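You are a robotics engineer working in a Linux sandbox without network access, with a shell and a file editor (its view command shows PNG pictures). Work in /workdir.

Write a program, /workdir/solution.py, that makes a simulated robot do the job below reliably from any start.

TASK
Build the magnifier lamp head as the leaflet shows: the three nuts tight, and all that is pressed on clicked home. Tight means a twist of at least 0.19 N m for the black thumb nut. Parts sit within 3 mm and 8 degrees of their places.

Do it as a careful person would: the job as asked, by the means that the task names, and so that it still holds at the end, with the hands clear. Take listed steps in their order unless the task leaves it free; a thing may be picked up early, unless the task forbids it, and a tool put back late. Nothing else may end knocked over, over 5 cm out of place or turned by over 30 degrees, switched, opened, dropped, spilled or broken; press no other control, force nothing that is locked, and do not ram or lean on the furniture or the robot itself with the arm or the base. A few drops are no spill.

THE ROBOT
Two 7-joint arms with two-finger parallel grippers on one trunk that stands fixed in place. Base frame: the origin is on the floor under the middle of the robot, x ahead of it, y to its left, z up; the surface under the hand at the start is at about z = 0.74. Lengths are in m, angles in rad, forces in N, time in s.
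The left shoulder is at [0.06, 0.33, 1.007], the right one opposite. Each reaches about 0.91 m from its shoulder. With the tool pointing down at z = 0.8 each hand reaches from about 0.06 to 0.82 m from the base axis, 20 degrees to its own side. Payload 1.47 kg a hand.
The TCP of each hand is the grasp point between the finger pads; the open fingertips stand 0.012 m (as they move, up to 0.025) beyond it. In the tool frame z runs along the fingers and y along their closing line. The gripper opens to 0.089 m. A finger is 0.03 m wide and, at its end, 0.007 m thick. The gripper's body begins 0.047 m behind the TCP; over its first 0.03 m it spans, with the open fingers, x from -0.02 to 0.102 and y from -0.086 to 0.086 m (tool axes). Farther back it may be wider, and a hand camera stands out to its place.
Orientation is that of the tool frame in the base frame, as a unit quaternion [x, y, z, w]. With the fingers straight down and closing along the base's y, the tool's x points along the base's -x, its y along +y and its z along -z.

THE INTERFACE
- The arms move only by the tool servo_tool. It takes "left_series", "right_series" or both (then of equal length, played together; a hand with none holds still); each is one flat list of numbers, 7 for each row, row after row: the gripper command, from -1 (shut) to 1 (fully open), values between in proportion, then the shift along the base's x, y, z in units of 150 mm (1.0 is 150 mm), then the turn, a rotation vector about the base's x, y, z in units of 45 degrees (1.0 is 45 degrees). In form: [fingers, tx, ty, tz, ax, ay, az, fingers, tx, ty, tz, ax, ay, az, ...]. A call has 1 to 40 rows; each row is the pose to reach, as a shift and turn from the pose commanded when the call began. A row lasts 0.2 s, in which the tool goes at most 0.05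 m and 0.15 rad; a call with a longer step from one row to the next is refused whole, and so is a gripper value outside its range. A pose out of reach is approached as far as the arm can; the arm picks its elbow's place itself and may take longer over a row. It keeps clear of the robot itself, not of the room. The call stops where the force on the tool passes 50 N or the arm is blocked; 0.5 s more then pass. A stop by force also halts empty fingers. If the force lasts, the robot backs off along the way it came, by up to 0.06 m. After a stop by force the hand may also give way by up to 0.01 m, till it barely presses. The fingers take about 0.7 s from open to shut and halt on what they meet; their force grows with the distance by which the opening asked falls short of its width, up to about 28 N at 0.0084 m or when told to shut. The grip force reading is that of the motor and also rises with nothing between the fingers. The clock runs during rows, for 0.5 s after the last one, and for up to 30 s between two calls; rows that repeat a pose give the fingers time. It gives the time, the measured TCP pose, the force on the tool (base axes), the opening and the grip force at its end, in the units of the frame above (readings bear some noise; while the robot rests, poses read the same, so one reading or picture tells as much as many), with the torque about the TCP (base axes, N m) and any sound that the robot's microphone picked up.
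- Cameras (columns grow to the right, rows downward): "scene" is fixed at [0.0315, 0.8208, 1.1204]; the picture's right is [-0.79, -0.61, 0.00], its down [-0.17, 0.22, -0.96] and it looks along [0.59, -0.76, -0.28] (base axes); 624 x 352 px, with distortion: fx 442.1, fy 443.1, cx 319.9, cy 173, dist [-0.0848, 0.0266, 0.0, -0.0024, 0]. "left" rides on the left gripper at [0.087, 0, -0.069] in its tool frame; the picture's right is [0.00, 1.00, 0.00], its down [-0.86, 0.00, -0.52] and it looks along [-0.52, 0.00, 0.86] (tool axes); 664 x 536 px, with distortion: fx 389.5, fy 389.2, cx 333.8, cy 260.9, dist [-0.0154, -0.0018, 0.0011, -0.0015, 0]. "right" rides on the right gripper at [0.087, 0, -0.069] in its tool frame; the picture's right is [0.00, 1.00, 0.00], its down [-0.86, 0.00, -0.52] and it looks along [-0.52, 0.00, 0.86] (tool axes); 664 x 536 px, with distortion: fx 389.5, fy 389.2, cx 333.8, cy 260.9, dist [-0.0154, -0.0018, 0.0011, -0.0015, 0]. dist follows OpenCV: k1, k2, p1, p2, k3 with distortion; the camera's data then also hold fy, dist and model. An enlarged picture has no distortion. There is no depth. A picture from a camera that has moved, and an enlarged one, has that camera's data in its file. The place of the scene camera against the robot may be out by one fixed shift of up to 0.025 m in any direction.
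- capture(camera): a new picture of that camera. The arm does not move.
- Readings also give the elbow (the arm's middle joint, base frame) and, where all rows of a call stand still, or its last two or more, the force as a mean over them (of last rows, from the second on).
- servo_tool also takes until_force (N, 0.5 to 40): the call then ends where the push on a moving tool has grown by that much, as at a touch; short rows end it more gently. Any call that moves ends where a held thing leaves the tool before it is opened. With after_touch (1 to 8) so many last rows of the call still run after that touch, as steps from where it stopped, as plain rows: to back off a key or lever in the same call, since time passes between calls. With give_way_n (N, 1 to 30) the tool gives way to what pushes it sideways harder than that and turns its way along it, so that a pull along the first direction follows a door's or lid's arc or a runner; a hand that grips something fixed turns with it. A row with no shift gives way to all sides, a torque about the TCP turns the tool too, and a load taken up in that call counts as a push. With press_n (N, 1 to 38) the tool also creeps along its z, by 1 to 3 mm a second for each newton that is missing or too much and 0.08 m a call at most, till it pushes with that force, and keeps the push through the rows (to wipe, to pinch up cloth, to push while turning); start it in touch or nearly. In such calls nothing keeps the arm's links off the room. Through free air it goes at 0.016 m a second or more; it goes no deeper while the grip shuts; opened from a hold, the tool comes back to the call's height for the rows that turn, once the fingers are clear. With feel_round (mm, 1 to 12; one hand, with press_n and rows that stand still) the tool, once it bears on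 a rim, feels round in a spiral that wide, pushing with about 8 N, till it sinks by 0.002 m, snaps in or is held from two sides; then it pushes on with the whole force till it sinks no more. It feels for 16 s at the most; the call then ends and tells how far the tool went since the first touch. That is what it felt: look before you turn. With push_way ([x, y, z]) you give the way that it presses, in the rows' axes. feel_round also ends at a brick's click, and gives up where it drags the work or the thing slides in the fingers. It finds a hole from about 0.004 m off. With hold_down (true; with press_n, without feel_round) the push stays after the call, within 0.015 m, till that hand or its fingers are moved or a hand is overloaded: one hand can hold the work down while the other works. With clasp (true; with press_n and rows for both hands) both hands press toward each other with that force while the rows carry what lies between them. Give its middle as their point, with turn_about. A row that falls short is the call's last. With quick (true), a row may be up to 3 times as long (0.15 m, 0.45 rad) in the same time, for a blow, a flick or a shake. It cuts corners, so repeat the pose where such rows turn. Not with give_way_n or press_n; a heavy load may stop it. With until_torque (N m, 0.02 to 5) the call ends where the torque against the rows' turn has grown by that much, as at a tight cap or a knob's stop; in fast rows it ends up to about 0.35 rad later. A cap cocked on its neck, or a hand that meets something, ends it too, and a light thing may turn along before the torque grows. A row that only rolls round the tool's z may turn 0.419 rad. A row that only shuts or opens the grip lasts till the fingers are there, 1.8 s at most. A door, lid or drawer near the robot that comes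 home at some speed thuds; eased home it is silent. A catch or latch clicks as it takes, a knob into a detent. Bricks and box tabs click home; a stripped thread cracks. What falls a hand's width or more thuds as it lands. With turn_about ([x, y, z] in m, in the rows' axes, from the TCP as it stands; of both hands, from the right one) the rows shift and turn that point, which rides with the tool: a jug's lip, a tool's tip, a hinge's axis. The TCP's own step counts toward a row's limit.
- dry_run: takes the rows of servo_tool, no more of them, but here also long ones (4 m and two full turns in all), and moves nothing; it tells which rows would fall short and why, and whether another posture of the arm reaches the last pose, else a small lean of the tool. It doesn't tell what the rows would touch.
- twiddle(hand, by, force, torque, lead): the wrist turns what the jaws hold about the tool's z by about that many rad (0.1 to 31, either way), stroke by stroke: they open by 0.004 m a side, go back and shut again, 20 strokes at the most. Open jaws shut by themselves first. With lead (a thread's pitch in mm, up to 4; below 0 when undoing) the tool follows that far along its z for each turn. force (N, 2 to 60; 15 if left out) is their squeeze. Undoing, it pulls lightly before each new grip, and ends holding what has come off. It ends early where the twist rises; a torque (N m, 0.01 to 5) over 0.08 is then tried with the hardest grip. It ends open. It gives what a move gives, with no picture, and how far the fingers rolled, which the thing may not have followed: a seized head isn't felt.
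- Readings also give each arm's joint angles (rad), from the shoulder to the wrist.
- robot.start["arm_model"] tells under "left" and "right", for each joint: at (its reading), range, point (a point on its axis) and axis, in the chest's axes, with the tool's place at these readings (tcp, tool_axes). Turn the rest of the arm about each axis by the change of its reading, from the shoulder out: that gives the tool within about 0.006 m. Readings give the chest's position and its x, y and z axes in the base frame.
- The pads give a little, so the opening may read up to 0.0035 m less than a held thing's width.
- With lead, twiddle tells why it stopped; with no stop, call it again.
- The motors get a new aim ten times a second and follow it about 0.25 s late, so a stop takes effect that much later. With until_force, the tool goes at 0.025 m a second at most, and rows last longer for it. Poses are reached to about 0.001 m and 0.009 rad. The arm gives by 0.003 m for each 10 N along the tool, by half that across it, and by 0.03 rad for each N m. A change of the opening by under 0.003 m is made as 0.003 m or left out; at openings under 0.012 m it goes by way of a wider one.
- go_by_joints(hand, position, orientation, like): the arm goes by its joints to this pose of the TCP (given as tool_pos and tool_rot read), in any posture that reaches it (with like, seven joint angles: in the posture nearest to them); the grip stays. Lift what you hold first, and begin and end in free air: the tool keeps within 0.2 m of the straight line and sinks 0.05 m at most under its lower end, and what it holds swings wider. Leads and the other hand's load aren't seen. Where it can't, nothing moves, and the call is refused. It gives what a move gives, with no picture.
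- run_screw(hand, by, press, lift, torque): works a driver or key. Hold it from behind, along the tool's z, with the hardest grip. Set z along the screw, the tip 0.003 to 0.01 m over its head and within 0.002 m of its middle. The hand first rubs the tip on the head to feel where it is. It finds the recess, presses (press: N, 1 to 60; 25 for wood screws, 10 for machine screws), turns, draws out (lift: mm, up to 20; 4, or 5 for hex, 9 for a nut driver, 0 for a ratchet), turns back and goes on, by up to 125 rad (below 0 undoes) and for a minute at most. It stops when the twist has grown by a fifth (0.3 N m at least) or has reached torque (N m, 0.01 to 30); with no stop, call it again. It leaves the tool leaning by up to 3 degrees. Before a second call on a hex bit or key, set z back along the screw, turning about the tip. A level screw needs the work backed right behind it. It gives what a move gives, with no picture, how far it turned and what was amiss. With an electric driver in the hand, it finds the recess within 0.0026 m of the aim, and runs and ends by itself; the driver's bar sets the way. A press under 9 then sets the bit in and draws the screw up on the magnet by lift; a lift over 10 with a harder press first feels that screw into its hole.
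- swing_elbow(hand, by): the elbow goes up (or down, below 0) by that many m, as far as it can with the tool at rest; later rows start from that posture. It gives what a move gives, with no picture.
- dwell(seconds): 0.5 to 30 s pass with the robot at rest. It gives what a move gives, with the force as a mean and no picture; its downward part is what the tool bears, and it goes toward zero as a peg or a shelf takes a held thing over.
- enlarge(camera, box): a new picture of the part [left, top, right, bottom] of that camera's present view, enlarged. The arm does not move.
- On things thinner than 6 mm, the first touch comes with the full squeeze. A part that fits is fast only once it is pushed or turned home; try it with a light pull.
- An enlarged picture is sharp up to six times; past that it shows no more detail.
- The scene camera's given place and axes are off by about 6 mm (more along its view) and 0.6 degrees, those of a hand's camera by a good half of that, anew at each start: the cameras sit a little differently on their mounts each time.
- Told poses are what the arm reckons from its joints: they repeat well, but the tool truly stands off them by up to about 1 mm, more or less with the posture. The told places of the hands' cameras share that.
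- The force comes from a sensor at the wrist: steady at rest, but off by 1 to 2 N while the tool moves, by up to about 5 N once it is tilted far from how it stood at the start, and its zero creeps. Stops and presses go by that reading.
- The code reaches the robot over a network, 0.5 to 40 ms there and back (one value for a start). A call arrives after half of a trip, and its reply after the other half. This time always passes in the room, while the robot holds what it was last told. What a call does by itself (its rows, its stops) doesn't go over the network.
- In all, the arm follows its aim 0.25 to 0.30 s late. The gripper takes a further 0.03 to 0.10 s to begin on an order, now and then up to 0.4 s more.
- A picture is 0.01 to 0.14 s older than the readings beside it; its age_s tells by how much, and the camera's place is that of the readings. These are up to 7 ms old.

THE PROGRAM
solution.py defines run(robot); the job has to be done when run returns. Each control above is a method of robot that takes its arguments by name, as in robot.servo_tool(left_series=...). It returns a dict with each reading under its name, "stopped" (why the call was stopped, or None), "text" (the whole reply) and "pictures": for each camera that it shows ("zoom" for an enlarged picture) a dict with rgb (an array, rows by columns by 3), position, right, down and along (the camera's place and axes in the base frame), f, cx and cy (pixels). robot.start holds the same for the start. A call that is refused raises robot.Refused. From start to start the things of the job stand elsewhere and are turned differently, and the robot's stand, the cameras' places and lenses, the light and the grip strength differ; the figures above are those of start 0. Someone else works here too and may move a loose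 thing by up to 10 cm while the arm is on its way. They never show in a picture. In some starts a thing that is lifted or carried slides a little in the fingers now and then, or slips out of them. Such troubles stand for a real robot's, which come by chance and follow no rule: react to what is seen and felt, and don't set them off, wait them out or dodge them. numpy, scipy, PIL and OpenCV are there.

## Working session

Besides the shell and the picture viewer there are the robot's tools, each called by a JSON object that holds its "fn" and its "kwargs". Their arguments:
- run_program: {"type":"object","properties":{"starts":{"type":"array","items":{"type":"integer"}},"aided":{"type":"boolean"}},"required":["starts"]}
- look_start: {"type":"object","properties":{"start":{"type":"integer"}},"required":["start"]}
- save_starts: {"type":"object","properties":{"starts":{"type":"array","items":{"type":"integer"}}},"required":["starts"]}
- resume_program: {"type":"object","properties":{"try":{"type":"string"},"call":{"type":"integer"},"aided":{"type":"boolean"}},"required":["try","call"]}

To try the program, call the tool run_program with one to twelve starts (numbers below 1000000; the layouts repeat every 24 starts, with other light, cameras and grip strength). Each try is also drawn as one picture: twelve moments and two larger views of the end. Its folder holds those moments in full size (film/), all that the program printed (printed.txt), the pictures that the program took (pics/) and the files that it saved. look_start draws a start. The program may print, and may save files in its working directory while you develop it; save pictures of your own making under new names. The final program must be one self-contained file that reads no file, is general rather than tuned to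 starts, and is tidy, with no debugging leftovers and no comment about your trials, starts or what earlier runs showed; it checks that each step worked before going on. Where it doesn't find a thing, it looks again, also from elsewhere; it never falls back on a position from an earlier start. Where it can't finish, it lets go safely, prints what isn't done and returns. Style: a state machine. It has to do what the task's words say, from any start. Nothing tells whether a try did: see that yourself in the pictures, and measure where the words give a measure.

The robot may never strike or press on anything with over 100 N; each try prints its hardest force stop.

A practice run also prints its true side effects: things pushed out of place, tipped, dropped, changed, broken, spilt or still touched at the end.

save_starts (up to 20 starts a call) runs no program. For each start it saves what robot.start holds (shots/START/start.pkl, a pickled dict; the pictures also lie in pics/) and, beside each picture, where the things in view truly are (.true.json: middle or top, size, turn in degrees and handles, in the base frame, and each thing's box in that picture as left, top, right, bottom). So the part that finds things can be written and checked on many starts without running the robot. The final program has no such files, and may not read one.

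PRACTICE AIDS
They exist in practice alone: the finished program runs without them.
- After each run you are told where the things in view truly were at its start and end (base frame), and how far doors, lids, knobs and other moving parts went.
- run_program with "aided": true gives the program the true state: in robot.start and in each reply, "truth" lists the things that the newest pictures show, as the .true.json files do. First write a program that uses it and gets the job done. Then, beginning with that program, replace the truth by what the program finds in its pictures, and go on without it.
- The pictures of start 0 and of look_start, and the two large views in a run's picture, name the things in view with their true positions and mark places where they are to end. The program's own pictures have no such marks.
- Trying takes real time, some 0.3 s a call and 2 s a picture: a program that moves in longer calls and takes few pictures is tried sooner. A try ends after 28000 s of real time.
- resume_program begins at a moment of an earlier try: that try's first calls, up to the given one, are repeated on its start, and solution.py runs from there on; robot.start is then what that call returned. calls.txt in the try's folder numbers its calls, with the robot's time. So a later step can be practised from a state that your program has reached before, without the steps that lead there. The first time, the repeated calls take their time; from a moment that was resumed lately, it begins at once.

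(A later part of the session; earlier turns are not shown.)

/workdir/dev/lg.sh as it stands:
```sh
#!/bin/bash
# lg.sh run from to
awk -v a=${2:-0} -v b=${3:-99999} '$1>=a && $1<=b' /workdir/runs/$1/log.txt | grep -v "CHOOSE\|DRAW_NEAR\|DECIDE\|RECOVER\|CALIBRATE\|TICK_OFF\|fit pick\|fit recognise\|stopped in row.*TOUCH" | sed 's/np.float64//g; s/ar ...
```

{"fn": "run_program", "kwargs": {"starts": [0,9,2,4,6,1,11,14,7], "aided": true}}

```text
start 0: the program ran to its end; ended at 840 s after 680 calls; force stops 0; side effects: none; picture: runs/040_start0/film.png
truly, at the start (base frame, m): cushion ring middle [0.712, -0.314, 0.754], turned -44.0 degrees; magnifier lens middle [0.526, -0.309, 0.757], turned 35.0 degrees; clamp ring middle [0.741, -0.133, 0.756], turned -90.0 degrees; black thumb nut middle [0.473, 0.191, 0.752], turned 92.0 degrees; black thumb nut middle [0.467, -0.019, 0.747], turned 45.0 degrees; black thumb nut middle [0.567, -0.191, 0.757], turned -98.0 degrees; yellow bulb unit middle [0.539, 0.197, 0.759], turned -90.0 degrees; yellow bulb unit middle [0.626, 0.469, 0.749], turned -40.0 degrees; yellow bulb unit middle [0.502, 0.287, 0.759], turned 111.0 degrees; purple bulb unit middle [0.489, 0.345, 0.759], turned -44.0 degrees; purple bulb unit middle [0.509, 0.425, 0.759], turned 92.0 degrees; purple bulb unit middle [0.552, 0.475, 0.749], turned -154.0 degrees; lamp driver middle [0.612, -0.116, 0.76], turned 119.0 degrees; red plug-in fuse middle [0.669, -0.23, 0.755], turned -161.0 degrees; neck hood middle [0.769, 0.137, 0.768], turned -90.0 degrees; dimmer knob middle [0.769, -0.021, 0.758], turned -90.0 degrees
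truly, at the end (base frame, m): magnifier lens middle [0.606, 0.057, 0.774], turned 75.0 degrees; clamp ring middle [0.616, 0.057, 0.788], turned -89.0 degrees; black thumb nut middle [0.473, 0.191, 0.752], turned 92.0 degrees; black thumb nut middle [0.467, -0.019, 0.747], turned 45.0 degrees; black thumb nut middle [0.666, 0.058, 0.792], turned 108.0 degrees; yellow bulb unit middle [0.539, 0.197, 0.759], turned -90.0 degrees; yellow bulb unit middle [0.626, 0.469, 0.749], turned -40.0 degrees; yellow bulb unit middle [0.502, 0.287, 0.759], turned 111.0 degrees; purple bulb unit middle [0.489, 0.345, 0.759], turned -44.0 degrees; purple bulb unit middle [0.509, 0.425, 0.759], turned 92.0 degrees; purple bulb unit middle [0.552, 0.475, 0.749], turned -154.0 degrees; lamp driver middle [0.612, -0.116, 0.76], turned 119.0 degrees; red plug-in fuse middle [0.669, -0.23, 0.755], turned -161.0 degrees; neck hood middle [0.769, 0.137, 0.768], turned -90.0 degrees; dimmer knob middle [0.769, -0.021, 0.758], turned -90.0 degrees; diffuser ring middle [0.68, 0.312, 0.759], turned 175.0 degrees
PICK: the fingers hold 0.0 mm, not the magnifier lens
open 0 slack 0
time 839.7 calls 680 views 112

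start 9: the program ran to its end; ended at 1536 s after 1034 calls; force stops 0; side effects: none; picture: runs/040_start9/film.png
truly, at the start (base frame, m): cushion ring middle [0.783, -0.354, 0.754], turned 173.0 degrees; magnifier lens middle [0.671, -0.323, 0.757], turned -90.0 degrees; clamp ring middle [0.81, -0.182, 0.756], turned 93.0 degrees; black thumb nut middle [0.64, -0.403, 0.749], turned -18.0 degrees; black thumb nut middle [0.551, -0.155, 0.757], turned 20.0 degrees; black thumb nut middle [0.589, -0.307, 0.757], turned 87.0 degrees; yellow bulb unit middle [0.653, 0.138, 0.759], turned -89.0 degrees; yellow bulb unit middle [0.514, 0.302, 0.749], turned -92.0 degrees; yellow bulb unit middle [0.575, 0.217, 0.759], turned 7.0 degrees; purple bulb unit middle [0.552, 0.337, 0.759], turned 15.0 degrees; purple bulb unit middle [0.52, 0.041, 0.749], turned -61.0 degrees; purple bulb unit middle [0.538, 0.419, 0.749], turned 59.0 degrees; lamp driver middle [0.696, -0.15, 0.76], turned -85.0 degrees; red plug-in fuse middle [0.719, -0.207, 0.755], turned 122.0 degrees; neck hood middle [0.819, 0.087, 0.768], turned -90.0 degrees; dimmer knob middle [0.819, -0.071, 0.758], turned -90.0 degrees
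truly, at the end (base frame, m): cushion ring middle [0.628, -0.02, 0.762], turned -152.0 degrees; magnifier lens middle [0.625, -0.017, 0.776], turned -64.0 degrees; clamp ring middle [0.67, -0.305, 0.756], turned 121.0 degrees; black thumb nut middle [0.641, -0.403, 0.749], turned -19.0 degrees; black thumb nut middle [0.608, -0.18, 0.757], turned -86.0 degrees; black thumb nut middle [0.589, -0.307, 0.757], turned 87.0 degrees; yellow bulb unit middle [0.653, 0.138, 0.759], turned -89.0 degrees; yellow bulb unit middle [0.514, 0.302, 0.749], turned -92.0 degrees; yellow bulb unit middle [0.575, 0.217, 0.759], turned 7.0 degrees; purple bulb unit middle [0.552, 0.337, 0.759], turned 15.0 degrees; purple bulb unit middle [0.52, 0.041, 0.749], turned -61.0 degrees; purple bulb unit middle [0.538, 0.419, 0.749], turned 59.0 degrees; lamp driver middle [0.696, -0.15, 0.76], turned -85.0 degrees; red plug-in fuse middle [0.719, -0.207, 0.755], turned 122.0 degrees; neck hood middle [0.819, 0.087, 0.768], turned -90.0 degrees; dimmer knob middle [0.819, -0.071, 0.758], turned -90.0 degrees
INSPECT: the magnifier lens is not where it was
CHOOSE: no cushion ring is in sight
CHOOSE: no cushion ring is in sight
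CHOOSE: no cushion ring is in sight
CHOOSE: no cushion ring is in sight
CHOOSE: no cushion ring is in sight
open 4 slack 12
time 1535.9 calls 1034 views 149

start 2: the program ran to its end; ended at 1703 s after 1311 calls; force stops 0; side effects: none; picture: runs/040_start2/film.png
truly, at the start (base frame, m): cushion ring middle [0.746, -0.273, 0.754], turned -90.0 degrees; magnifier lens middle [0.601, -0.279, 0.757], turned 58.0 degrees; clamp ring middle [0.741, -0.133, 0.756], turned -90.0 degrees; black thumb nut middle [0.471, -0.248, 0.752], turned -90.0 degrees; black thumb nut middle [0.531, -0.143, 0.757], turned -90.0 degrees; black thumb nut middle [0.502, -0.185, 0.757], turned -54.0 degrees; yellow bulb unit middle [0.567, 0.191, 0.759], turned -72.0 degrees; yellow bulb unit middle [0.495, 0.474, 0.749], turned 31.0 degrees; yellow bulb unit middle [0.468, 0.436, 0.749], turned 89.0 degrees; purple bulb unit middle [0.466, 0.089, 0.749], turned 167.0 degrees; purple bulb unit middle [0.537, 0.467, 0.749], turned 92.0 degrees; purple bulb unit middle [0.521, 0.388, 0.759], turned 19.0 degrees; lamp driver middle [0.828, -0.268, 0.756], turned 121.0 degrees; red plug-in fuse middle [0.498, -0.301, 0.755], turned 154.0 degrees; neck hood middle [0.769, 0.137, 0.768], turned -90.0 degrees; dimmer knob middle [0.769, -0.021, 0.758], turned -90.0 degrees
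truly, at the end (base frame, m): cushion ring middle [0.606, 0.059, 0.762], turned -59.0 degrees; magnifier lens middle [0.606, 0.058, 0.774], turned 90.0 degrees; clamp ring middle [0.615, 0.058, 0.788], turned -89.0 degrees; black thumb nut middle [0.471, -0.248, 0.752], turned -90.0 degrees; black thumb nut middle [0.531, -0.143, 0.757], turned -90.0 degrees; black thumb nut middle [0.665, 0.059, 0.792], turned -79.0 degrees; yellow bulb unit middle [0.567, 0.191, 0.759], turned -72.0 degrees; yellow bulb unit middle [0.495, 0.474, 0.749], turned 31.0 degrees; yellow bulb unit middle [0.468, 0.436, 0.749], turned 89.0 degrees; purple bulb unit middle [0.466, 0.089, 0.749], turned 167.0 degrees; purple bulb unit middle [0.537, 0.467, 0.749], turned 92.0 degrees; purple bulb unit middle [0.521, 0.388, 0.759], turned 19.0 degrees; lamp driver middle [0.831, -0.268, 0.756], turned 116.0 degrees; red plug-in fuse middle [0.498, -0.301, 0.755], turned 154.0 degrees; neck hood middle [0.769, 0.137, 0.768], turned -90.0 degrees; dimmer knob middle [0.769, -0.021, 0.758], turned -90.0 degrees
INSPECT: the thumb nut is not where it was
open 0 slack 0
time 1703.0 calls 1311 views 161

start 4: the program ran to its end; ended at 1877 s after 1438 calls; force stops 0; side effects: none; picture: runs/040_start4/film.png
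truly, at the start (base frame, m): cushion ring middle [0.74, -0.235, 0.754], turned 90.0 degrees; magnifier lens middle [0.621, -0.223, 0.757], turned -90.0 degrees; clamp ring middle [0.741, -0.083, 0.756], turned -90.0 degrees; black thumb nut middle [0.561, -0.04, 0.757], turned -86.0 degrees; black thumb nut middle [0.569, -0.305, 0.749], turned 17.0 degrees; black thumb nut middle [0.606, -0.126, 0.757], turned -21.0 degrees; yellow bulb unit middle [0.539, 0.247, 0.759], turned -90.0 degrees; yellow bulb unit middle [0.647, 0.504, 0.759], turned -136.0 degrees; yellow bulb unit middle [0.488, 0.237, 0.759], turned 155.0 degrees; purple bulb unit middle [0.473, 0.334, 0.749], turned 47.0 degrees; purple bulb unit middle [0.496, 0.463, 0.759], turned -162.0 degrees; purple bulb unit middle [0.489, 0.375, 0.759], turned -97.0 degrees; lamp driver middle [0.466, -0.096, 0.75], turned 80.0 degrees; red plug-in fuse middle [0.537, -0.099, 0.755], turned -1.0 degrees; neck hood middle [0.769, 0.187, 0.768], turned -90.0 degrees; dimmer knob middle [0.474, 0.099, 0.752], turned -12.0 degrees
truly, at the end (base frame, m): cushion ring middle [0.605, 0.108, 0.762], turned 120.0 degrees; magnifier lens middle [0.606, 0.108, 0.774], turned -78.0 degrees; clamp ring middle [0.616, 0.109, 0.788], turned -90.0 degrees; black thumb nut middle [0.604, 0.255, 0.757], turned -110.0 degrees; black thumb nut middle [0.575, 0.16, 0.792], turned -117.0 degrees; black thumb nut middle [0.666, 0.109, 0.792], turned 171.0 degrees; yellow bulb unit middle [0.539, 0.247, 0.759], turned -90.0 degrees; yellow bulb unit middle [0.647, 0.504, 0.759], turned -136.0 degrees; yellow bulb unit middle [0.488, 0.237, 0.759], turned 156.0 degrees; purple bulb unit middle [0.473, 0.334, 0.749], turned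 47.0 degrees; purple bulb unit middle [0.496, 0.463, 0.759], turned -162.0 degrees; purple bulb unit middle [0.489, 0.375, 0.759], turned -97.0 degrees; lamp driver middle [0.466, -0.096, 0.75], turned 80.0 degrees; red plug-in fuse middle [0.537, -0.099, 0.755], turned -1.0 degrees; neck hood middle [0.769, 0.187, 0.768], turned -90.0 degrees; dimmer knob middle [0.474, 0.099, 0.752], turned -16.0 degrees
INSPECT: the thumb nut is not where it was
open 0 slack 0
time 1877.4 calls 1438 views 198

start 6: the program ran to its end; ended at 1429 s after 1183 calls; force stops 0; side effects: none; picture: runs/040_start6/film.png
truly, at the start (base frame, m): cushion ring middle [0.746, -0.323, 0.754], turned -90.0 degrees; magnifier lens middle [0.621, -0.323, 0.757], turned -90.0 degrees; clamp ring middle [0.741, -0.183, 0.756], turned -90.0 degrees; black thumb nut middle [0.475, -0.174, 0.749], turned 50.0 degrees; black thumb nut middle [0.603, -0.193, 0.757], turned -157.0 degrees; black thumb nut middle [0.541, -0.355, 0.757], turned 42.0 degrees; yellow bulb unit middle [0.539, 0.147, 0.759], turned -90.0 degrees; yellow bulb unit middle [0.467, 0.398, 0.749], turned 169.0 degrees; yellow bulb unit middle [0.498, 0.25, 0.759], turned -108.0 degrees; purple bulb unit middle [0.473, -0.125, 0.749], turned 92.0 degrees; purple bulb unit middle [0.466, 0.353, 0.749], turned -88.0 degrees; purple bulb unit middle [0.558, 0.398, 0.759], turned 131.0 degrees; lamp driver middle [0.469, 0.104, 0.75], turned 2.0 degrees; red plug-in fuse middle [0.569, -0.251, 0.755], turned 119.0 degrees; neck hood middle [0.769, 0.087, 0.768], turned -90.0 degrees; dimmer knob middle [0.769, -0.071, 0.758], turned -90.0 degrees
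truly, at the end (base frame, m): cushion ring middle [0.606, 0.007, 0.762], turned -57.0 degrees; magnifier lens middle [0.636, 0.058, 0.781], turned -59.0 degrees; clamp ring middle [0.683, -0.327, 0.756], turned -119.0 degrees; black thumb nut middle [0.475, -0.174, 0.749], turned 51.0 degrees; black thumb nut middle [0.603, -0.193, 0.757], turned -157.0 degrees; black thumb nut middle [0.541, -0.355, 0.757], turned 42.0 degrees; yellow bulb unit middle [0.539, 0.147, 0.759], turned -90.0 degrees; yellow bulb unit middle [0.467, 0.398, 0.749], turned 169.0 degrees; yellow bulb unit middle [0.498, 0.25, 0.759], turned -108.0 degrees; purple bulb unit middle [0.473, -0.125, 0.749], turned 92.0 degrees; purple bulb unit middle [0.466, 0.353, 0.749], turned -88.0 degrees; purple bulb unit middle [0.558, 0.398, 0.759], turned 131.0 degrees; lamp driver middle [0.469, 0.104, 0.75], turned 2.0 degrees; red plug-in fuse middle [0.569, -0.251, 0.755], turned 119.0 degrees; neck hood middle [0.769, 0.087, 0.768], turned -90.0 degrees; dimmer knob middle [0.769, -0.071, 0.758], turned -90.0 degrees
open 1 slack 0
time 1428.7 calls 1183 views 178

start 1: the program ran to its end; ended at 852 s after 616 calls; force stops 0; side effects: lamp lens is still touched; picture: runs/040_start1/film.png
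truly, at the start (base frame, m): cushion ring middle [0.789, -0.276, 0.754], turned -128.0 degrees; magnifier lens middle [0.636, -0.3, 0.757], turned -66.0 degrees; clamp ring middle [0.741, -0.133, 0.756], turned -90.0 degrees; black thumb nut middle [0.541, -0.093, 0.757], turned 5.0 degrees; black thumb nut middle [0.476, 0.037, 0.749], turned 29.0 degrees; black thumb nut middle [0.63, -0.188, 0.757], turned 158.0 degrees; yellow bulb unit middle [0.564, 0.212, 0.759], turned -55.0 degrees; yellow bulb unit middle [0.488, 0.293, 0.759], turned -17.0 degrees; yellow bulb unit middle [0.522, 0.344, 0.759], turned -173.0 degrees; purple bulb unit middle [0.565, 0.258, 0.759], turned 56.0 degrees; purple bulb unit middle [0.496, 0.422, 0.759], turned -84.0 degrees; purple bulb unit middle [0.472, 0.343, 0.749], turned -66.0 degrees; lamp driver middle [0.63, -0.093, 0.76], turned -118.0 degrees; red plug-in fuse middle [0.548, -0.252, 0.755], turned -62.0 degrees; neck hood middle [0.769, 0.137, 0.768], turned -90.0 degrees; dimmer knob middle [0.769, -0.021, 0.758], turned -90.0 degrees
truly, at the end (base frame, m): cushion ring middle [0.567, 0.058, 0.773], turned -96.0 degrees; magnifier lens middle [0.342, -0.478, 0.983], turned -117.0 degrees; clamp ring middle [0.741, -0.133, 0.756], turned -90.0 degrees; black thumb nut middle [0.541, -0.093, 0.757], turned 5.0 degrees; black thumb nut middle [0.476, 0.037, 0.749], turned 28.0 degrees; black thumb nut middle [0.63, -0.188, 0.757], turned 158.0 degrees; yellow bulb unit middle [0.564, 0.212, 0.759], turned -55.0 degrees; yellow bulb unit middle [0.488, 0.293, 0.759], turned -17.0 degrees; yellow bulb unit middle [0.522, 0.344, 0.759], turned -173.0 degrees; purple bulb unit middle [0.565, 0.258, 0.759], turned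 56.0 degrees; purple bulb unit middle [0.496, 0.422, 0.759], turned -84.0 degrees; purple bulb unit middle [0.472, 0.343, 0.749], turned -66.0 degrees; lamp driver middle [0.63, -0.093, 0.76], turned -118.0 degrees; neck hood middle [0.769, 0.137, 0.768], turned -90.0 degrees; dimmer knob middle [0.769, -0.021, 0.758], turned -90.0 degrees; diffuser ring middle [0.696, 0.319, 0.759], turned -90.0 degrees
INSERT: the right hand is held up on its way
INSERT: the right hand is held up on its way
INSERT: the right hand is held up on its way
INSERT: the right hand is held up on its way
INSERT: the right hand is held up on its way
INSERT: the right hand is held up on its way
open 2 slack 0
time 852.2 calls 616 views 135

start 11: the program ran to its end; ended at 874 s after 643 calls; force stops 0; side effects: lamp lens is still touched; picture: runs/040_start11/film.png
truly, at the start (base frame, m): cushion ring middle [0.545, -0.349, 0.754], turned 144.0 degrees; magnifier lens middle [0.73, -0.312, 0.757], turned -9.0 degrees; clamp ring middle [0.791, -0.183, 0.756], turned -90.0 degrees; black thumb nut middle [0.597, 0.197, 0.757], turned 28.0 degrees; black thumb nut middle [0.522, 0.052, 0.747], turned 52.0 degrees; black thumb nut middle [0.563, -0.254, 0.757], turned 82.0 degrees; yellow bulb unit middle [0.681, 0.159, 0.759], turned 114.0 degrees; yellow bulb unit middle [0.576, 0.417, 0.749], turned 94.0 degrees; yellow bulb unit middle [0.542, 0.302, 0.759], turned 154.0 degrees; purple bulb unit middle [0.517, 0.42, 0.749], turned -84.0 degrees; purple bulb unit middle [0.518, 0.135, 0.749], turned 115.0 degrees; purple bulb unit middle [0.664, 0.209, 0.759], turned 129.0 degrees; lamp driver middle [0.519, -0.147, 0.755], turned -56.0 degrees; red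 plug-in fuse middle [0.686, -0.237, 0.755], turned -142.0 degrees; neck hood middle [0.819, 0.087, 0.768], turned -90.0 degrees; dimmer knob middle [0.701, -0.182, 0.758], turned -5.0 degrees
truly, at the end (base frame, m): cushion ring middle [0.545, -0.349, 0.754], turned 144.0 degrees; magnifier lens middle [0.337, -0.481, 0.981], turned -46.0 degrees; clamp ring middle [0.791, -0.183, 0.756], turned -90.0 degrees; black thumb nut middle [0.597, 0.197, 0.757], turned 28.0 degrees; black thumb nut middle [0.522, 0.052, 0.747], turned 52.0 degrees; black thumb nut middle [0.563, -0.254, 0.757], turned 82.0 degrees; yellow bulb unit middle [0.681, 0.159, 0.759], turned 114.0 degrees; yellow bulb unit middle [0.576, 0.417, 0.749], turned 94.0 degrees; yellow bulb unit middle [0.542, 0.302, 0.759], turned 154.0 degrees; purple bulb unit middle [0.517, 0.42, 0.749], turned -84.0 degrees; purple bulb unit middle [0.518, 0.135, 0.749], turned 115.0 degrees; purple bulb unit middle [0.664, 0.209, 0.759], turned 129.0 degrees; lamp driver middle [0.518, -0.147, 0.755], turned -56.0 degrees; red plug-in fuse middle [0.686, -0.237, 0.755], turned -142.0 degrees; neck hood middle [0.819, 0.087, 0.768], turned -90.0 degrees; dimmer knob middle [0.701, -0.182, 0.758], turned -5.0 degrees
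INSERT: there is nothing under the magnifier lens
INSERT: there is nothing under the magnifier lens
INSERT: there is nothing under the magnifier lens
INSERT: there is nothing under the magnifier lens
INSERT: there is nothing under the magnifier lens
INSERT: there is nothing under the magnifier lens
open 2 slack 0
time 873.5 calls 643 views 128

start 14: the program ran to its end; ended at 1434 s after 1194 calls; force stops 0; side effects: none; picture: runs/040_start14/film.png
truly, at the start (base frame, m): cushion ring middle [0.791, -0.268, 0.754], turned 175.0 degrees; magnifier lens middle [0.527, -0.292, 0.757], turned -23.0 degrees; clamp ring middle [0.741, -0.133, 0.756], turned -90.0 degrees; black thumb nut middle [0.478, -0.175, 0.752], turned 106.0 degrees; black thumb nut middle [0.469, -0.107, 0.747], turned -138.0 degrees; black thumb nut middle [0.625, -0.192, 0.757], turned -80.0 degrees; yellow bulb unit middle [0.577, 0.184, 0.759], turned 164.0 degrees; yellow bulb unit middle [0.467, 0.096, 0.749], turned 172.0 degrees; yellow bulb unit middle [0.53, 0.477, 0.749], turned 178.0 degrees; purple bulb unit middle [0.549, 0.282, 0.759], turned 11.0 degrees; purple bulb unit middle [0.469, 0.208, 0.749], turned -88.0 degrees; purple bulb unit middle [0.491, 0.404, 0.759], turned 138.0 degrees; lamp driver middle [0.667, -0.339, 0.76], turned -2.0 degrees; red plug-in fuse middle [0.711, -0.227, 0.755], turned 26.0 degrees; neck hood middle [0.769, 0.137, 0.768], turned -90.0 degrees; dimmer knob middle [0.769, -0.021, 0.758], turned -90.0 degrees
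truly, at the end (base frame, m): cushion ring middle [0.606, 0.057, 0.762], turned -143.0 degrees; magnifier lens middle [0.585, 0.058, 0.777], turned 7.0 degrees; clamp ring middle [0.566, -0.276, 0.756], turned -120.0 degrees; black thumb nut middle [0.478, -0.175, 0.751], turned 109.0 degrees; black thumb nut middle [0.469, -0.107, 0.747], turned -138.0 degrees; black thumb nut middle [0.625, -0.192, 0.757], turned -80.0 degrees; yellow bulb unit middle [0.577, 0.184, 0.759], turned 164.0 degrees; yellow bulb unit middle [0.467, 0.096, 0.749], turned 172.0 degrees; yellow bulb unit middle [0.53, 0.477, 0.749], turned 178.0 degrees; purple bulb unit middle [0.549, 0.282, 0.759], turned 11.0 degrees; purple bulb unit middle [0.469, 0.208, 0.749], turned -88.0 degrees; purple bulb unit middle [0.491, 0.404, 0.759], turned 138.0 degrees; lamp driver middle [0.667, -0.339, 0.76], turned -2.0 degrees; red plug-in fuse middle [0.711, -0.227, 0.755], turned 26.0 degrees; neck hood middle [0.769, 0.137, 0.768], turned -90.0 degrees; dimmer knob middle [0.769, -0.021, 0.758], turned -90.0 degrees
open 1 slack 0
time 1433.7 calls 1194 views 188

start 7: the program ran to its end; ended at 1378 s after 1035 calls; force stops 0; side effects: none; picture: runs/040_start7/film.png
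truly, at the start (base frame, m): cushion ring middle [0.746, -0.223, 0.754], turned -90.0 degrees; magnifier lens middle [0.621, -0.223, 0.757], turned -90.0 degrees; clamp ring middle [0.676, -0.082, 0.756], turned 105.0 degrees; black thumb nut middle [0.576, -0.033, 0.757], turned 179.0 degrees; black thumb nut middle [0.489, -0.085, 0.757], turned 165.0 degrees; black thumb nut middle [0.531, -0.202, 0.757], turned 19.0 degrees; yellow bulb unit middle [0.648, 0.239, 0.759], turned 52.0 degrees; yellow bulb unit middle [0.459, 0.08, 0.749], turned 85.0 degrees; yellow bulb unit middle [0.506, 0.41, 0.759], turned -29.0 degrees; purple bulb unit middle [0.56, 0.337, 0.759], turned 26.0 degrees; purple bulb unit middle [0.557, 0.525, 0.749], turned 17.0 degrees; purple bulb unit middle [0.465, 0.305, 0.749], turned 100.0 degrees; lamp driver middle [0.774, -0.305, 0.757], turned 118.0 degrees; red plug-in fuse middle [0.572, -0.15, 0.755], turned 106.0 degrees; neck hood middle [0.769, 0.187, 0.768], turned -90.0 degrees; dimmer knob middle [0.798, -0.033, 0.758], turned 179.0 degrees
truly, at the end (base frame, m): cushion ring middle [0.746, -0.223, 0.754], turned -90.0 degrees; magnifier lens middle [0.621, -0.223, 0.757], turned -90.0 degrees; clamp ring middle [0.676, -0.082, 0.756], turned 105.0 degrees; black thumb nut middle [0.576, -0.033, 0.757], turned 179.0 degrees; black thumb nut middle [0.489, -0.085, 0.757], turned 165.0 degrees; black thumb nut middle [0.531, -0.202, 0.757], turned 19.0 degrees; yellow bulb unit middle [0.606, 0.023, 0.767], turned 28.0 degrees; yellow bulb unit middle [0.678, 0.149, 0.767], turned 121.0 degrees; yellow bulb unit middle [0.533, 0.149, 0.767], turned -56.0 degrees; purple bulb unit middle [0.606, 0.191, 0.767], turned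 3.0 degrees; purple bulb unit middle [0.533, 0.065, 0.767], turned -37.0 degrees; purple bulb unit middle [0.678, 0.065, 0.767], turned 84.0 degrees; lamp driver middle [0.774, -0.305, 0.756], turned 117.0 degrees; red plug-in fuse middle [0.572, -0.15, 0.755], turned 106.0 degrees; neck hood middle [0.769, 0.187, 0.768], turned -90.0 degrees; dimmer knob middle [0.798, -0.033, 0.758], turned 179.0 degrees
ALIGN: the fingers hold 0.0 mm, not the yellow bulb unit
INSPECT: the thumb nut is not where it was
ALIGN: the fingers hold 0.0 mm, not the purple bulb unit
INSPECT: the neck hood is not where it was
INSPECT: the thumb nut is not where it was
open 0 slack 0
time 1378.0 calls 1035 views 195
```

```bash
cd /workdir; F="fit refit\|stopped in row\|swing\|press_n\|see_hold\|pushed\|stroke\|PLAN_GRASP"; echo == 9; dev/lg.sh 040_start9 640 1350 150 | grep -v "$F" | head -44; echo == 14; dev/lg.sh 040_start14 250 560 150 | grep -v "$F" | head -44
```

```text
== 9
 657.0 REOPEN thumb nut #503 r tw -56/-58 e 1.10 [ 0.5 -0.1 0.1]
 657.0 INSPECT clamp ring #503 r tw -56/-58 e 1.10 [ 0.5 -0.1 0.1]
 666.5 recognise clamp ring [71, 72, 73] (([627.9, -19.9, 789.7]), 2.4, (0.1)) was [627.8 -19.7 788.2] TRUE [622. -29. 790.] T2 y150.0 0.4s
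 666.5 sits False 0.4 33.5 2.4
 666.5 INSPECT clamp ring #513 r tw 104/115 e 1.19 [ 0.2 0.5 -0.4]
 681.5 recognise clamp ring [74, 75, 76] (([626.3, -20.7, 790.1]), 2.3, (0.0)) was [627.9 -19.9 789.7] TRUE [622. -29. 790.] T2 y150.0 0.4s
 681.5 sits False 0.2 33.7 2.3
 681.5 UNSCREW clamp ring #523 l tw 110/115 e 1.18 [ 0.7 -0.2 0.2]
 703.1 pull False [696. -24.5 819.2] [ 0.2 0.5 -0.4] [ 0.8 0.6 -0.5]
 756.6 pull False [695.9 -24.3 819.5] [ 0.2 0.1 -0.3] [ 0.2 0.4 -0.2]
 806.7 pull False [696. -24.9 819.3] [ 0.5 0.2 -0.4] [-0.7 -2. 0.4]
 865.4 pull False [695.9 -24.5 819.3] [ 0.4 0. -0.7] [-3. -1.7 -0.3]
 920.9 pull False [696. -24.4 818.8] [ 0.1 0.3 -0.5] [ 0.9 0.5 -0.4]
 973.4 pull False [696.1 -24.3 819.8] [ 0.5 0.5 -0.4] [ 0.4 0.3 -0.4]
 1021.3 pull True [696.5 -24.3 825.7] [ 0.2 0.3 -0.1] [ 0.4 0.1 -0.5]
 1021.3 SET_DOWN clamp ring #761 r tw -56/-58 e 1.11 [ 0.5 -0.1 0.1]
 1032.8 touch 2.5 [ 615.6 -188. 777.7] [ 0.4 -0.1 0.1] 
 1036.1 INSPECT clamp ring #771 r tw -56/-59 e 1.25 [ 0.4 -0.1 0.1]
 1044.5 recognise clamp ring [79, 80, 81] (([628.4, -19.6, 790. ]), 2.2, (0.2)) was [626.3 -20.7 790.1] TRUE [623. -29. 790.] T2 y150.0 0.4s
 1044.5 sits False 0.4 33.6 2.2
 1044.5 plan right merit 4.80 w 6 pick [589.9 -30.8 814.1] pitch 2 twist 77 spin 0.0 rest None 0.8s
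 1044.5 PICK clamp ring #781 r tw 103/114 e 1.19 [ 0.2 0.5 -0.4]
 1058.7 SET_DOWN clamp ring #792 r tw 68/77 e 1.22 [ 0.2 0.4 -0.2]
 1068.6 touch 2.5 [ 639.4 -289.6 779.9] [ 0.5 0.2 -0.6] 
 1072.4 REOPEN clamp ring #801 r tw 66/71 e 1.24 [-0.1 0.3 -0.1]
 1072.4 INSPECT magnifier lens #801 r tw 66/71 e 1.24 [-0.1 0.3 -0.1]
 1081.9 recognise magnifier lens [83, 84, 85] None was [628.3 -19.1 774.6] TRUE [625. -17. 776.] T2 y-64.0 2.8s
 1081.9 TROUBLE the magnifier lens is not where it was
 1081.9 SURVEY magnifier lens #811 r tw -110/-116 e 1.19 [ 0.7 -0.2 0.2]
 1128.7 stock [86, 87, 88, 89, 90, 91, 92, 93] clamp (680,-299) neck h(817,86) diffus(746,268) thumb (588,-309) thumb (607,-181) thumb (640,-399) thum
 1128.7 INSPECT magnifier lens #841 l tw 8/-0 e 1.17 [ 0.3 0.4 -0.3]
 1161.7 recognise magnifier lens [95, 96, 97] None was [627. -19.9 774.4] TRUE [625. -17. 776.] T2 y-64.0 2.9s
 1161.7 REOPEN magnifier lens #851 l tw -98/-115 e 1.15 [ 0.1 0.8 -0.6]
 1161.7 INSPECT cushion ring #851 l tw -98/-115 e 1.15 [ 0.1 0.8 -0.6]
 1174.2 recognise cushion ring [98, 99, 100] None was [626.9 -20.1 762.8] TRUE [628. -20. 762.] T0 y-152.0 2.9s
 1174.2 TROUBLE no cushion ring is in sight
 1179.2 SURVEY cushion ring #864 l tw 101/115 e 1.16 [ 0.9 -0.6 0.5]
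 1222.9 stock [101, 102, 103, 104, 105, 106, 107, 108] clamp (680,-299) neck h(817,86) diffus(745,268) thumb (588,-307) thumb (642,-400) thumb (607,-1
 1222.9 INSPECT cushion ring #894 r tw -5/0 e 1.20 [ 0.3 0.3 -0.2]
 1264.3 recognise cushion ring [110, 111, 112] None was [628.4 -18.8 762.5] TRUE [628. -20. 762.] T0 y-152.0 2.6s
 1264.3 REOPEN cushion ring #904 r tw 100/115 e 1.18 [ 0.1 0.6 -0.5]
 1264.3 TROUBLE no cushion ring is in sight
 1269.0 SURVEY cushion ring #906 r tw 100/115 e 1.18 [ 0.1 0.6 -0.5]
 1314.0 stock [113, 114, 115, 116, 117, 118, 119, 120] clamp (680,-299) neck h(817,86) diffus(745,268) thumb (588,-309) thumb (640,-399) thumb (607,-1
== 14
 260.1 ALIGN magnifier lens #212 r tw 87/87 e 1.30 [ 0.7 -0.6 0. ]
 268.0 INSERT magnifier lens #220 r tw 92/84 e 1.19 [ 0.8 -0.3 0.2]
 276.4 touch 2 [548.7 36.6 802.9] [-0.5 -0.3 0.3] height 20.2
 276.4 FAULT askew magnifier lens (-22, 0)
 278.6 INSPECT clamp ring #226 r tw 90/83 e 1.22 [ 0.9 -0.3 0.2]
 289.4 recognise clamp ring [52, 53, 54] (([ 731.3, -132.5, 756.4]), 0.1, (0.1)) was [ 731.3 -132.1 756.4] TRUE [ 741. -133. 756.] T0 y-90.0 0.1s
 289.4 plan right merit 4.68 w 6 pick [ 692.1 -143. 779.8] pitch 0 twist 89 spin 0.0 rest None 0.6s
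 289.4 PICK clamp ring #237 r tw -100/-115 e 1.10 [ 0.6 -0.8 0.7]
 310.6 ALIGN clamp ring #250 r tw 96/89 e 1.18 [ 0.5 -0.3 0.3]
 317.2 INSERT clamp ring #258 r tw 76/69 e 1.20 [ 0.9 -0.3 0.2]
 335.4 touch 3 [567.1 46. 814.7] [0.2 0. 0.6] height 35.7
 336.3 INSPECT clamp ring #276 r tw 77/69 e 1.19 [ 0.9 -0.3 0.2]
 346.0 recognise clamp ring [59, 60, 61] (([606.9, 57.2, 790.2]), 4.2, (0.1)) was [606.4 57.1 792.1] TRUE [617. 57. 789.] T4 y-90.0 0.4s
 346.0 sits False 0.7 33.9 4.2
 346.0 plan right merit 4.77 w 6 pick [573.5 36.8 816.1] pitch 2 twist 86 spin 0.0 rest None 0.9s
 346.0 PICK clamp ring #287 r tw -99/-115 e 1.15 [ 1. -0.8 0.6]
 375.6 SET_DOWN clamp ring #311 r tw 92/86 e 1.20 [ 0.8 -0.2 0.2]
 385.7 touch 2.5 [ 516.3 -270.4 779.6] [ 0.4 -0.4 0.4] 
 389.4 REOPEN clamp ring #320 r tw 86/82 e 1.29 [ 0.6 -0.5 0.1]
 389.4 INSPECT clamp ring #320 r tw 86/82 e 1.29 [ 0.6 -0.5 0.1]
 397.9 recognise clamp ring [63, 64, 65] (([ 557.1, -270.6, 756.6]), 0.1, (-30.1)) was [ 557. -271. 756.4] TRUE [ 566. -276. 756.] T0 y-120.0 0.1s
 397.9 plan right merit 4.96 w 6 pick [ 516.5 -270.5 779.9] pitch 0 twist 83 spin 0.0 rest None 0.5s
 397.9 PICK clamp ring #331 r tw -89/-115 e 1.24 [ 1.1 -1.1 0.6]
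 418.0 ALIGN clamp ring #344 r tw 88/83 e 1.29 [ 0.8 -0.7 0.1]
 426.2 INSERT clamp ring #352 r tw 94/85 e 1.20 [ 0.9 -0.4 0.3]
 432.6 touch 3 [571.1 37.7 814.8] [-0.1 -0.2 0.8] height 35.7
 433.6 INSPECT clamp ring #357 r tw 93/84 e 1.19 [ 0.9 -0.4 0.3]
 442.5 recognise clamp ring [70, 71, 72] (([607. , 57.9, 790.1]), 4.1, (0.1)) was [606.5 58. 791.9] TRUE [617. 57. 789.] T4 y-90.0 0.4s
 442.5 sits False 0.5 33.9 4.1
 442.5 plan right merit 4.77 w 6 pick [573.6 37.5 815.9] pitch 2 twist 86 spin 0.0 rest None 0.9s
 442.5 PICK clamp ring #368 r tw -97/-115 e 1.14 [ 1.1 -0.9 0.7]
 470.3 SET_DOWN clamp ring #390 r tw 94/86 e 1.19 [ 0.8 -0.3 0.3]
 480.4 touch 2.5 [ 517.4 -271.3 779.6] [-0.3 0.2 0.6] 
 484.1 REOPEN clamp ring #399 r tw 88/83 e 1.29 [ 0.8 -0.6 0.1]
 484.1 INSPECT clamp ring #399 r tw 88/83 e 1.29 [ 0.8 -0.6 0.1]
 492.6 recognise clamp ring [74, 75, 76] (([ 558. , -271.4, 756.5]), 0.1, (-29.9)) was [ 558. -270.9 756.2] TRUE [ 567. -277. 756.] T0 y-120.0 0.1s
 492.6 plan right merit 4.96 w 6 pick [ 517.4 -271.5 779.9] pitch 0 twist 83 spin 0.0 rest None 0.5s
 492.6 PICK clamp ring #410 r tw -85/-115 e 1.23 [ 1.2 -1.2 0.8]
 518.7 ALIGN clamp ring #429 r tw 90/83 e 1.29 [ 0.9 -0.8 0.2]
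 525.3 INSERT clamp ring #437 r tw 96/85 e 1.19 [ 0.9 -0.4 0.3]
 537.5 touch 3 [571.4 37.7 826. ] [0.4 0.3 0.1] height 46.1
 539.6 touch 3 [571.6 37.5 825.8] [-0.5 -0.2 1. ] height 45.9
 551.7 touch 3 [572.3 37.5 825.9] [-0.2 -0.4 0.8] height 46.4
 553.8 touch 3 [572.1 37.6 825.8] [-0.2 -0.5 0.5] height 46.3
```

```bash
cd /workdir; F="fit refit\|stopped in row\|swing\|press_n\|see_hold\|pushed\|stroke\|PLAN_GRASP"; echo == 11; grep -v "$F" runs/040_start11/log.txt | awk '$1>190 && $1<330' | sed 's/np.float64//g; s/array//g; s/  */ /g' | cut -c1-130 | head -30; echo == 6;  dev/lg.sh 040_start6 380 520 150 | grep -v "$F" | head -24
```

```text
== 11
 192.9 CALIBRATE magnifier lens #142 r tw 72/75 elbow 1.27 [ 0.1 0.2 -0.1]
 192.9 SURVEY magnifier lens #142 r tw 72/75 elbow 1.27 [ 0.1 0.2 -0.1]
 236.2 stock [33, 34, 35, 36, 37, 38, 39, 40] magnif(616,-191) clamp (781,-183) neck h(819,87) diffus(753,366) thumb (560,-255) th
 236.2 DRAW_NEAR magnifier lens #173 l tw 8/0 elbow 1.16 [ 0.3 0.4 -0.3]
 236.2 CHOOSE magnifier lens #173 l tw 8/0 elbow 1.16 [ 0.3 0.4 -0.3]
 236.2 INSPECT magnifier lens #173 l tw 8/0 elbow 1.16 [ 0.3 0.4 -0.3]
 256.2 recognise magnifier lens [42, 43, 44] None was [655.3 8. 774.4] TRUE [ 617. -191. 757.] T0 y3.0 2.9s
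 256.2 CHOOSE magnifier lens #183 l tw -100/-115 elbow 1.14 [ 0.1 0.7 -0.6]
 256.2 REOPEN magnifier lens #183 l tw -100/-115 elbow 1.14 [ 0.1 0.7 -0.6]
 256.2 CHOOSE magnifier lens #183 l tw -100/-115 elbow 1.14 [ 0.1 0.7 -0.6]
 256.2 INSPECT magnifier lens #183 l tw -100/-115 elbow 1.14 [ 0.1 0.7 -0.6]
 273.8 fit recognise [45, 46, 47] 417/432 moved [0.2 0. 1.2] [-0.5 -0.3 0.1] at [ 616.3 -191.3 757.8]
 273.8 recognise magnifier lens [45, 46, 47] (([ 616.3, -191.3, 757.8]), 0.1, (0.6)) was [ 616.1 -191.3 756.5] TRUE [ 617. -191. 7
 273.8 DECIDE magnifier lens #194 r tw 98/115 elbow 1.23 [-0.4 0.7 -0.5]
 273.8 plan right merit 4.89 w 7 pick [ 575.3 -191.8 782.9] pitch 0 twist 76 spin 15 rest None 0.7s
 273.8 PICK magnifier lens #195 r tw 98/115 elbow 1.23 [-0.4 0.7 -0.5]
 280.6 fit pick [48] 130/130 moved [-0.1 -0.1 -0. ] [-0. 0. -0.] at [ 616.2 -191.5 757.7]
 295.9 ALIGN magnifier lens #213 r tw 64/76 elbow 1.26 [-0.3 0.6 -0.3]
 305.9 INSERT magnifier lens #222 r tw 70/75 elbow 1.18 [ 0.4 0.2 -0.1]
 318.4 touch 3 [615.3 -3.8 795.8] [ 0.4 0.1 -0.4] height 13.1
 318.4 TROUBLE there is nothing under the magnifier lens
 318.4 RECOVER magnifier lens #234 r tw 70/74 elbow 1.18 [ 0.4 0.2 -0.1]
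== 6
 395.8 touch 3 [570.5 -12. 813.7] [ 0. -0.5 -0.3] height 33.9
 396.8 INSPECT clamp ring #325 r tw 78/88 e 1.21 [ 0.3 0.4 -0.3]
 405.9 recognise clamp ring [61, 62, 63] (([605.8, 8.1, 789.8]), 3.7, (-0.2)) was [605.8 8.4 790.3] TRUE [616. 7. 790.] T4 y-90.0 0.4s
 405.9 sits False 0.6 33.5 3.7
 405.9 plan right merit 4.81 w 6 pick [570. 27.2 813.1] pitch 4 twist 26 spin 0.0 rest None 0.8s
 405.9 PICK clamp ring #336 r tw -109/-115 e 1.20 [ 0.7 -0.3 0.2]
 431.5 SET_DOWN clamp ring #357 r tw 21/26 e 1.22 [ 0.4 0.2 -0.1]
 441.9 touch 2.5 [ 654.7 -287. 779.8] [-0.3 -0.1 0.2] 
 445.2 REOPEN clamp ring #366 r tw 26/26 e 1.23 [ 0.1 -0. 0. ]
 445.2 INSPECT clamp ring #366 r tw 26/26 e 1.23 [ 0.1 -0. 0. ]
 455.2 recognise clamp ring [65, 66, 67] (([ 675.2, -321.8, 756.6]), 0.1, (-28.9)) was [ 675. -322.2 756.7] TRUE [ 684. -328. 756.] T0 y-119.0 0.1s
 455.2 plan right merit 4.84 w 6 pick [ 635.8 -312. 779.9] pitch 0 twist 74 spin 0.0 rest None 0.5s
 455.2 PICK clamp ring #377 r tw -103/-115 e 1.21 [ 0.4 -0.5 0.3]
 485.9 ALIGN clamp ring #402 r tw 72/74 e 1.25 [-0.1 0.1 -0.1]
 492.8 INSERT clamp ring #410 r tw 66/72 e 1.22 [ 0.4 0.3 -0.2]
 508.2 touch 3 [565.9 -1.8 813.8] [-0.2 -0.5 -0.5] height 34.0
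 509.2 INSPECT clamp ring #425 r tw 64/71 e 1.21 [ 0.4 0.3 -0.2]
 518.6 recognise clamp ring [72, 73, 74] (([605.6, 8. , 789.7]), 3.7, (-0.2)) was [605.6 8.1 790.6] TRUE [616. 7. 790.] T4 y-90.0 0.4s
 518.6 sits False 0.3 33.5 3.7
 518.6 plan right merit 4.81 w 6 pick [569.7 27.1 813. ] pitch 4 twist 26 spin 0.0 rest None 0.8s
 518.6 PICK clamp ring #436 r tw -109/-115 e 1.20 [ 0.8 -0.3 0.2]
```

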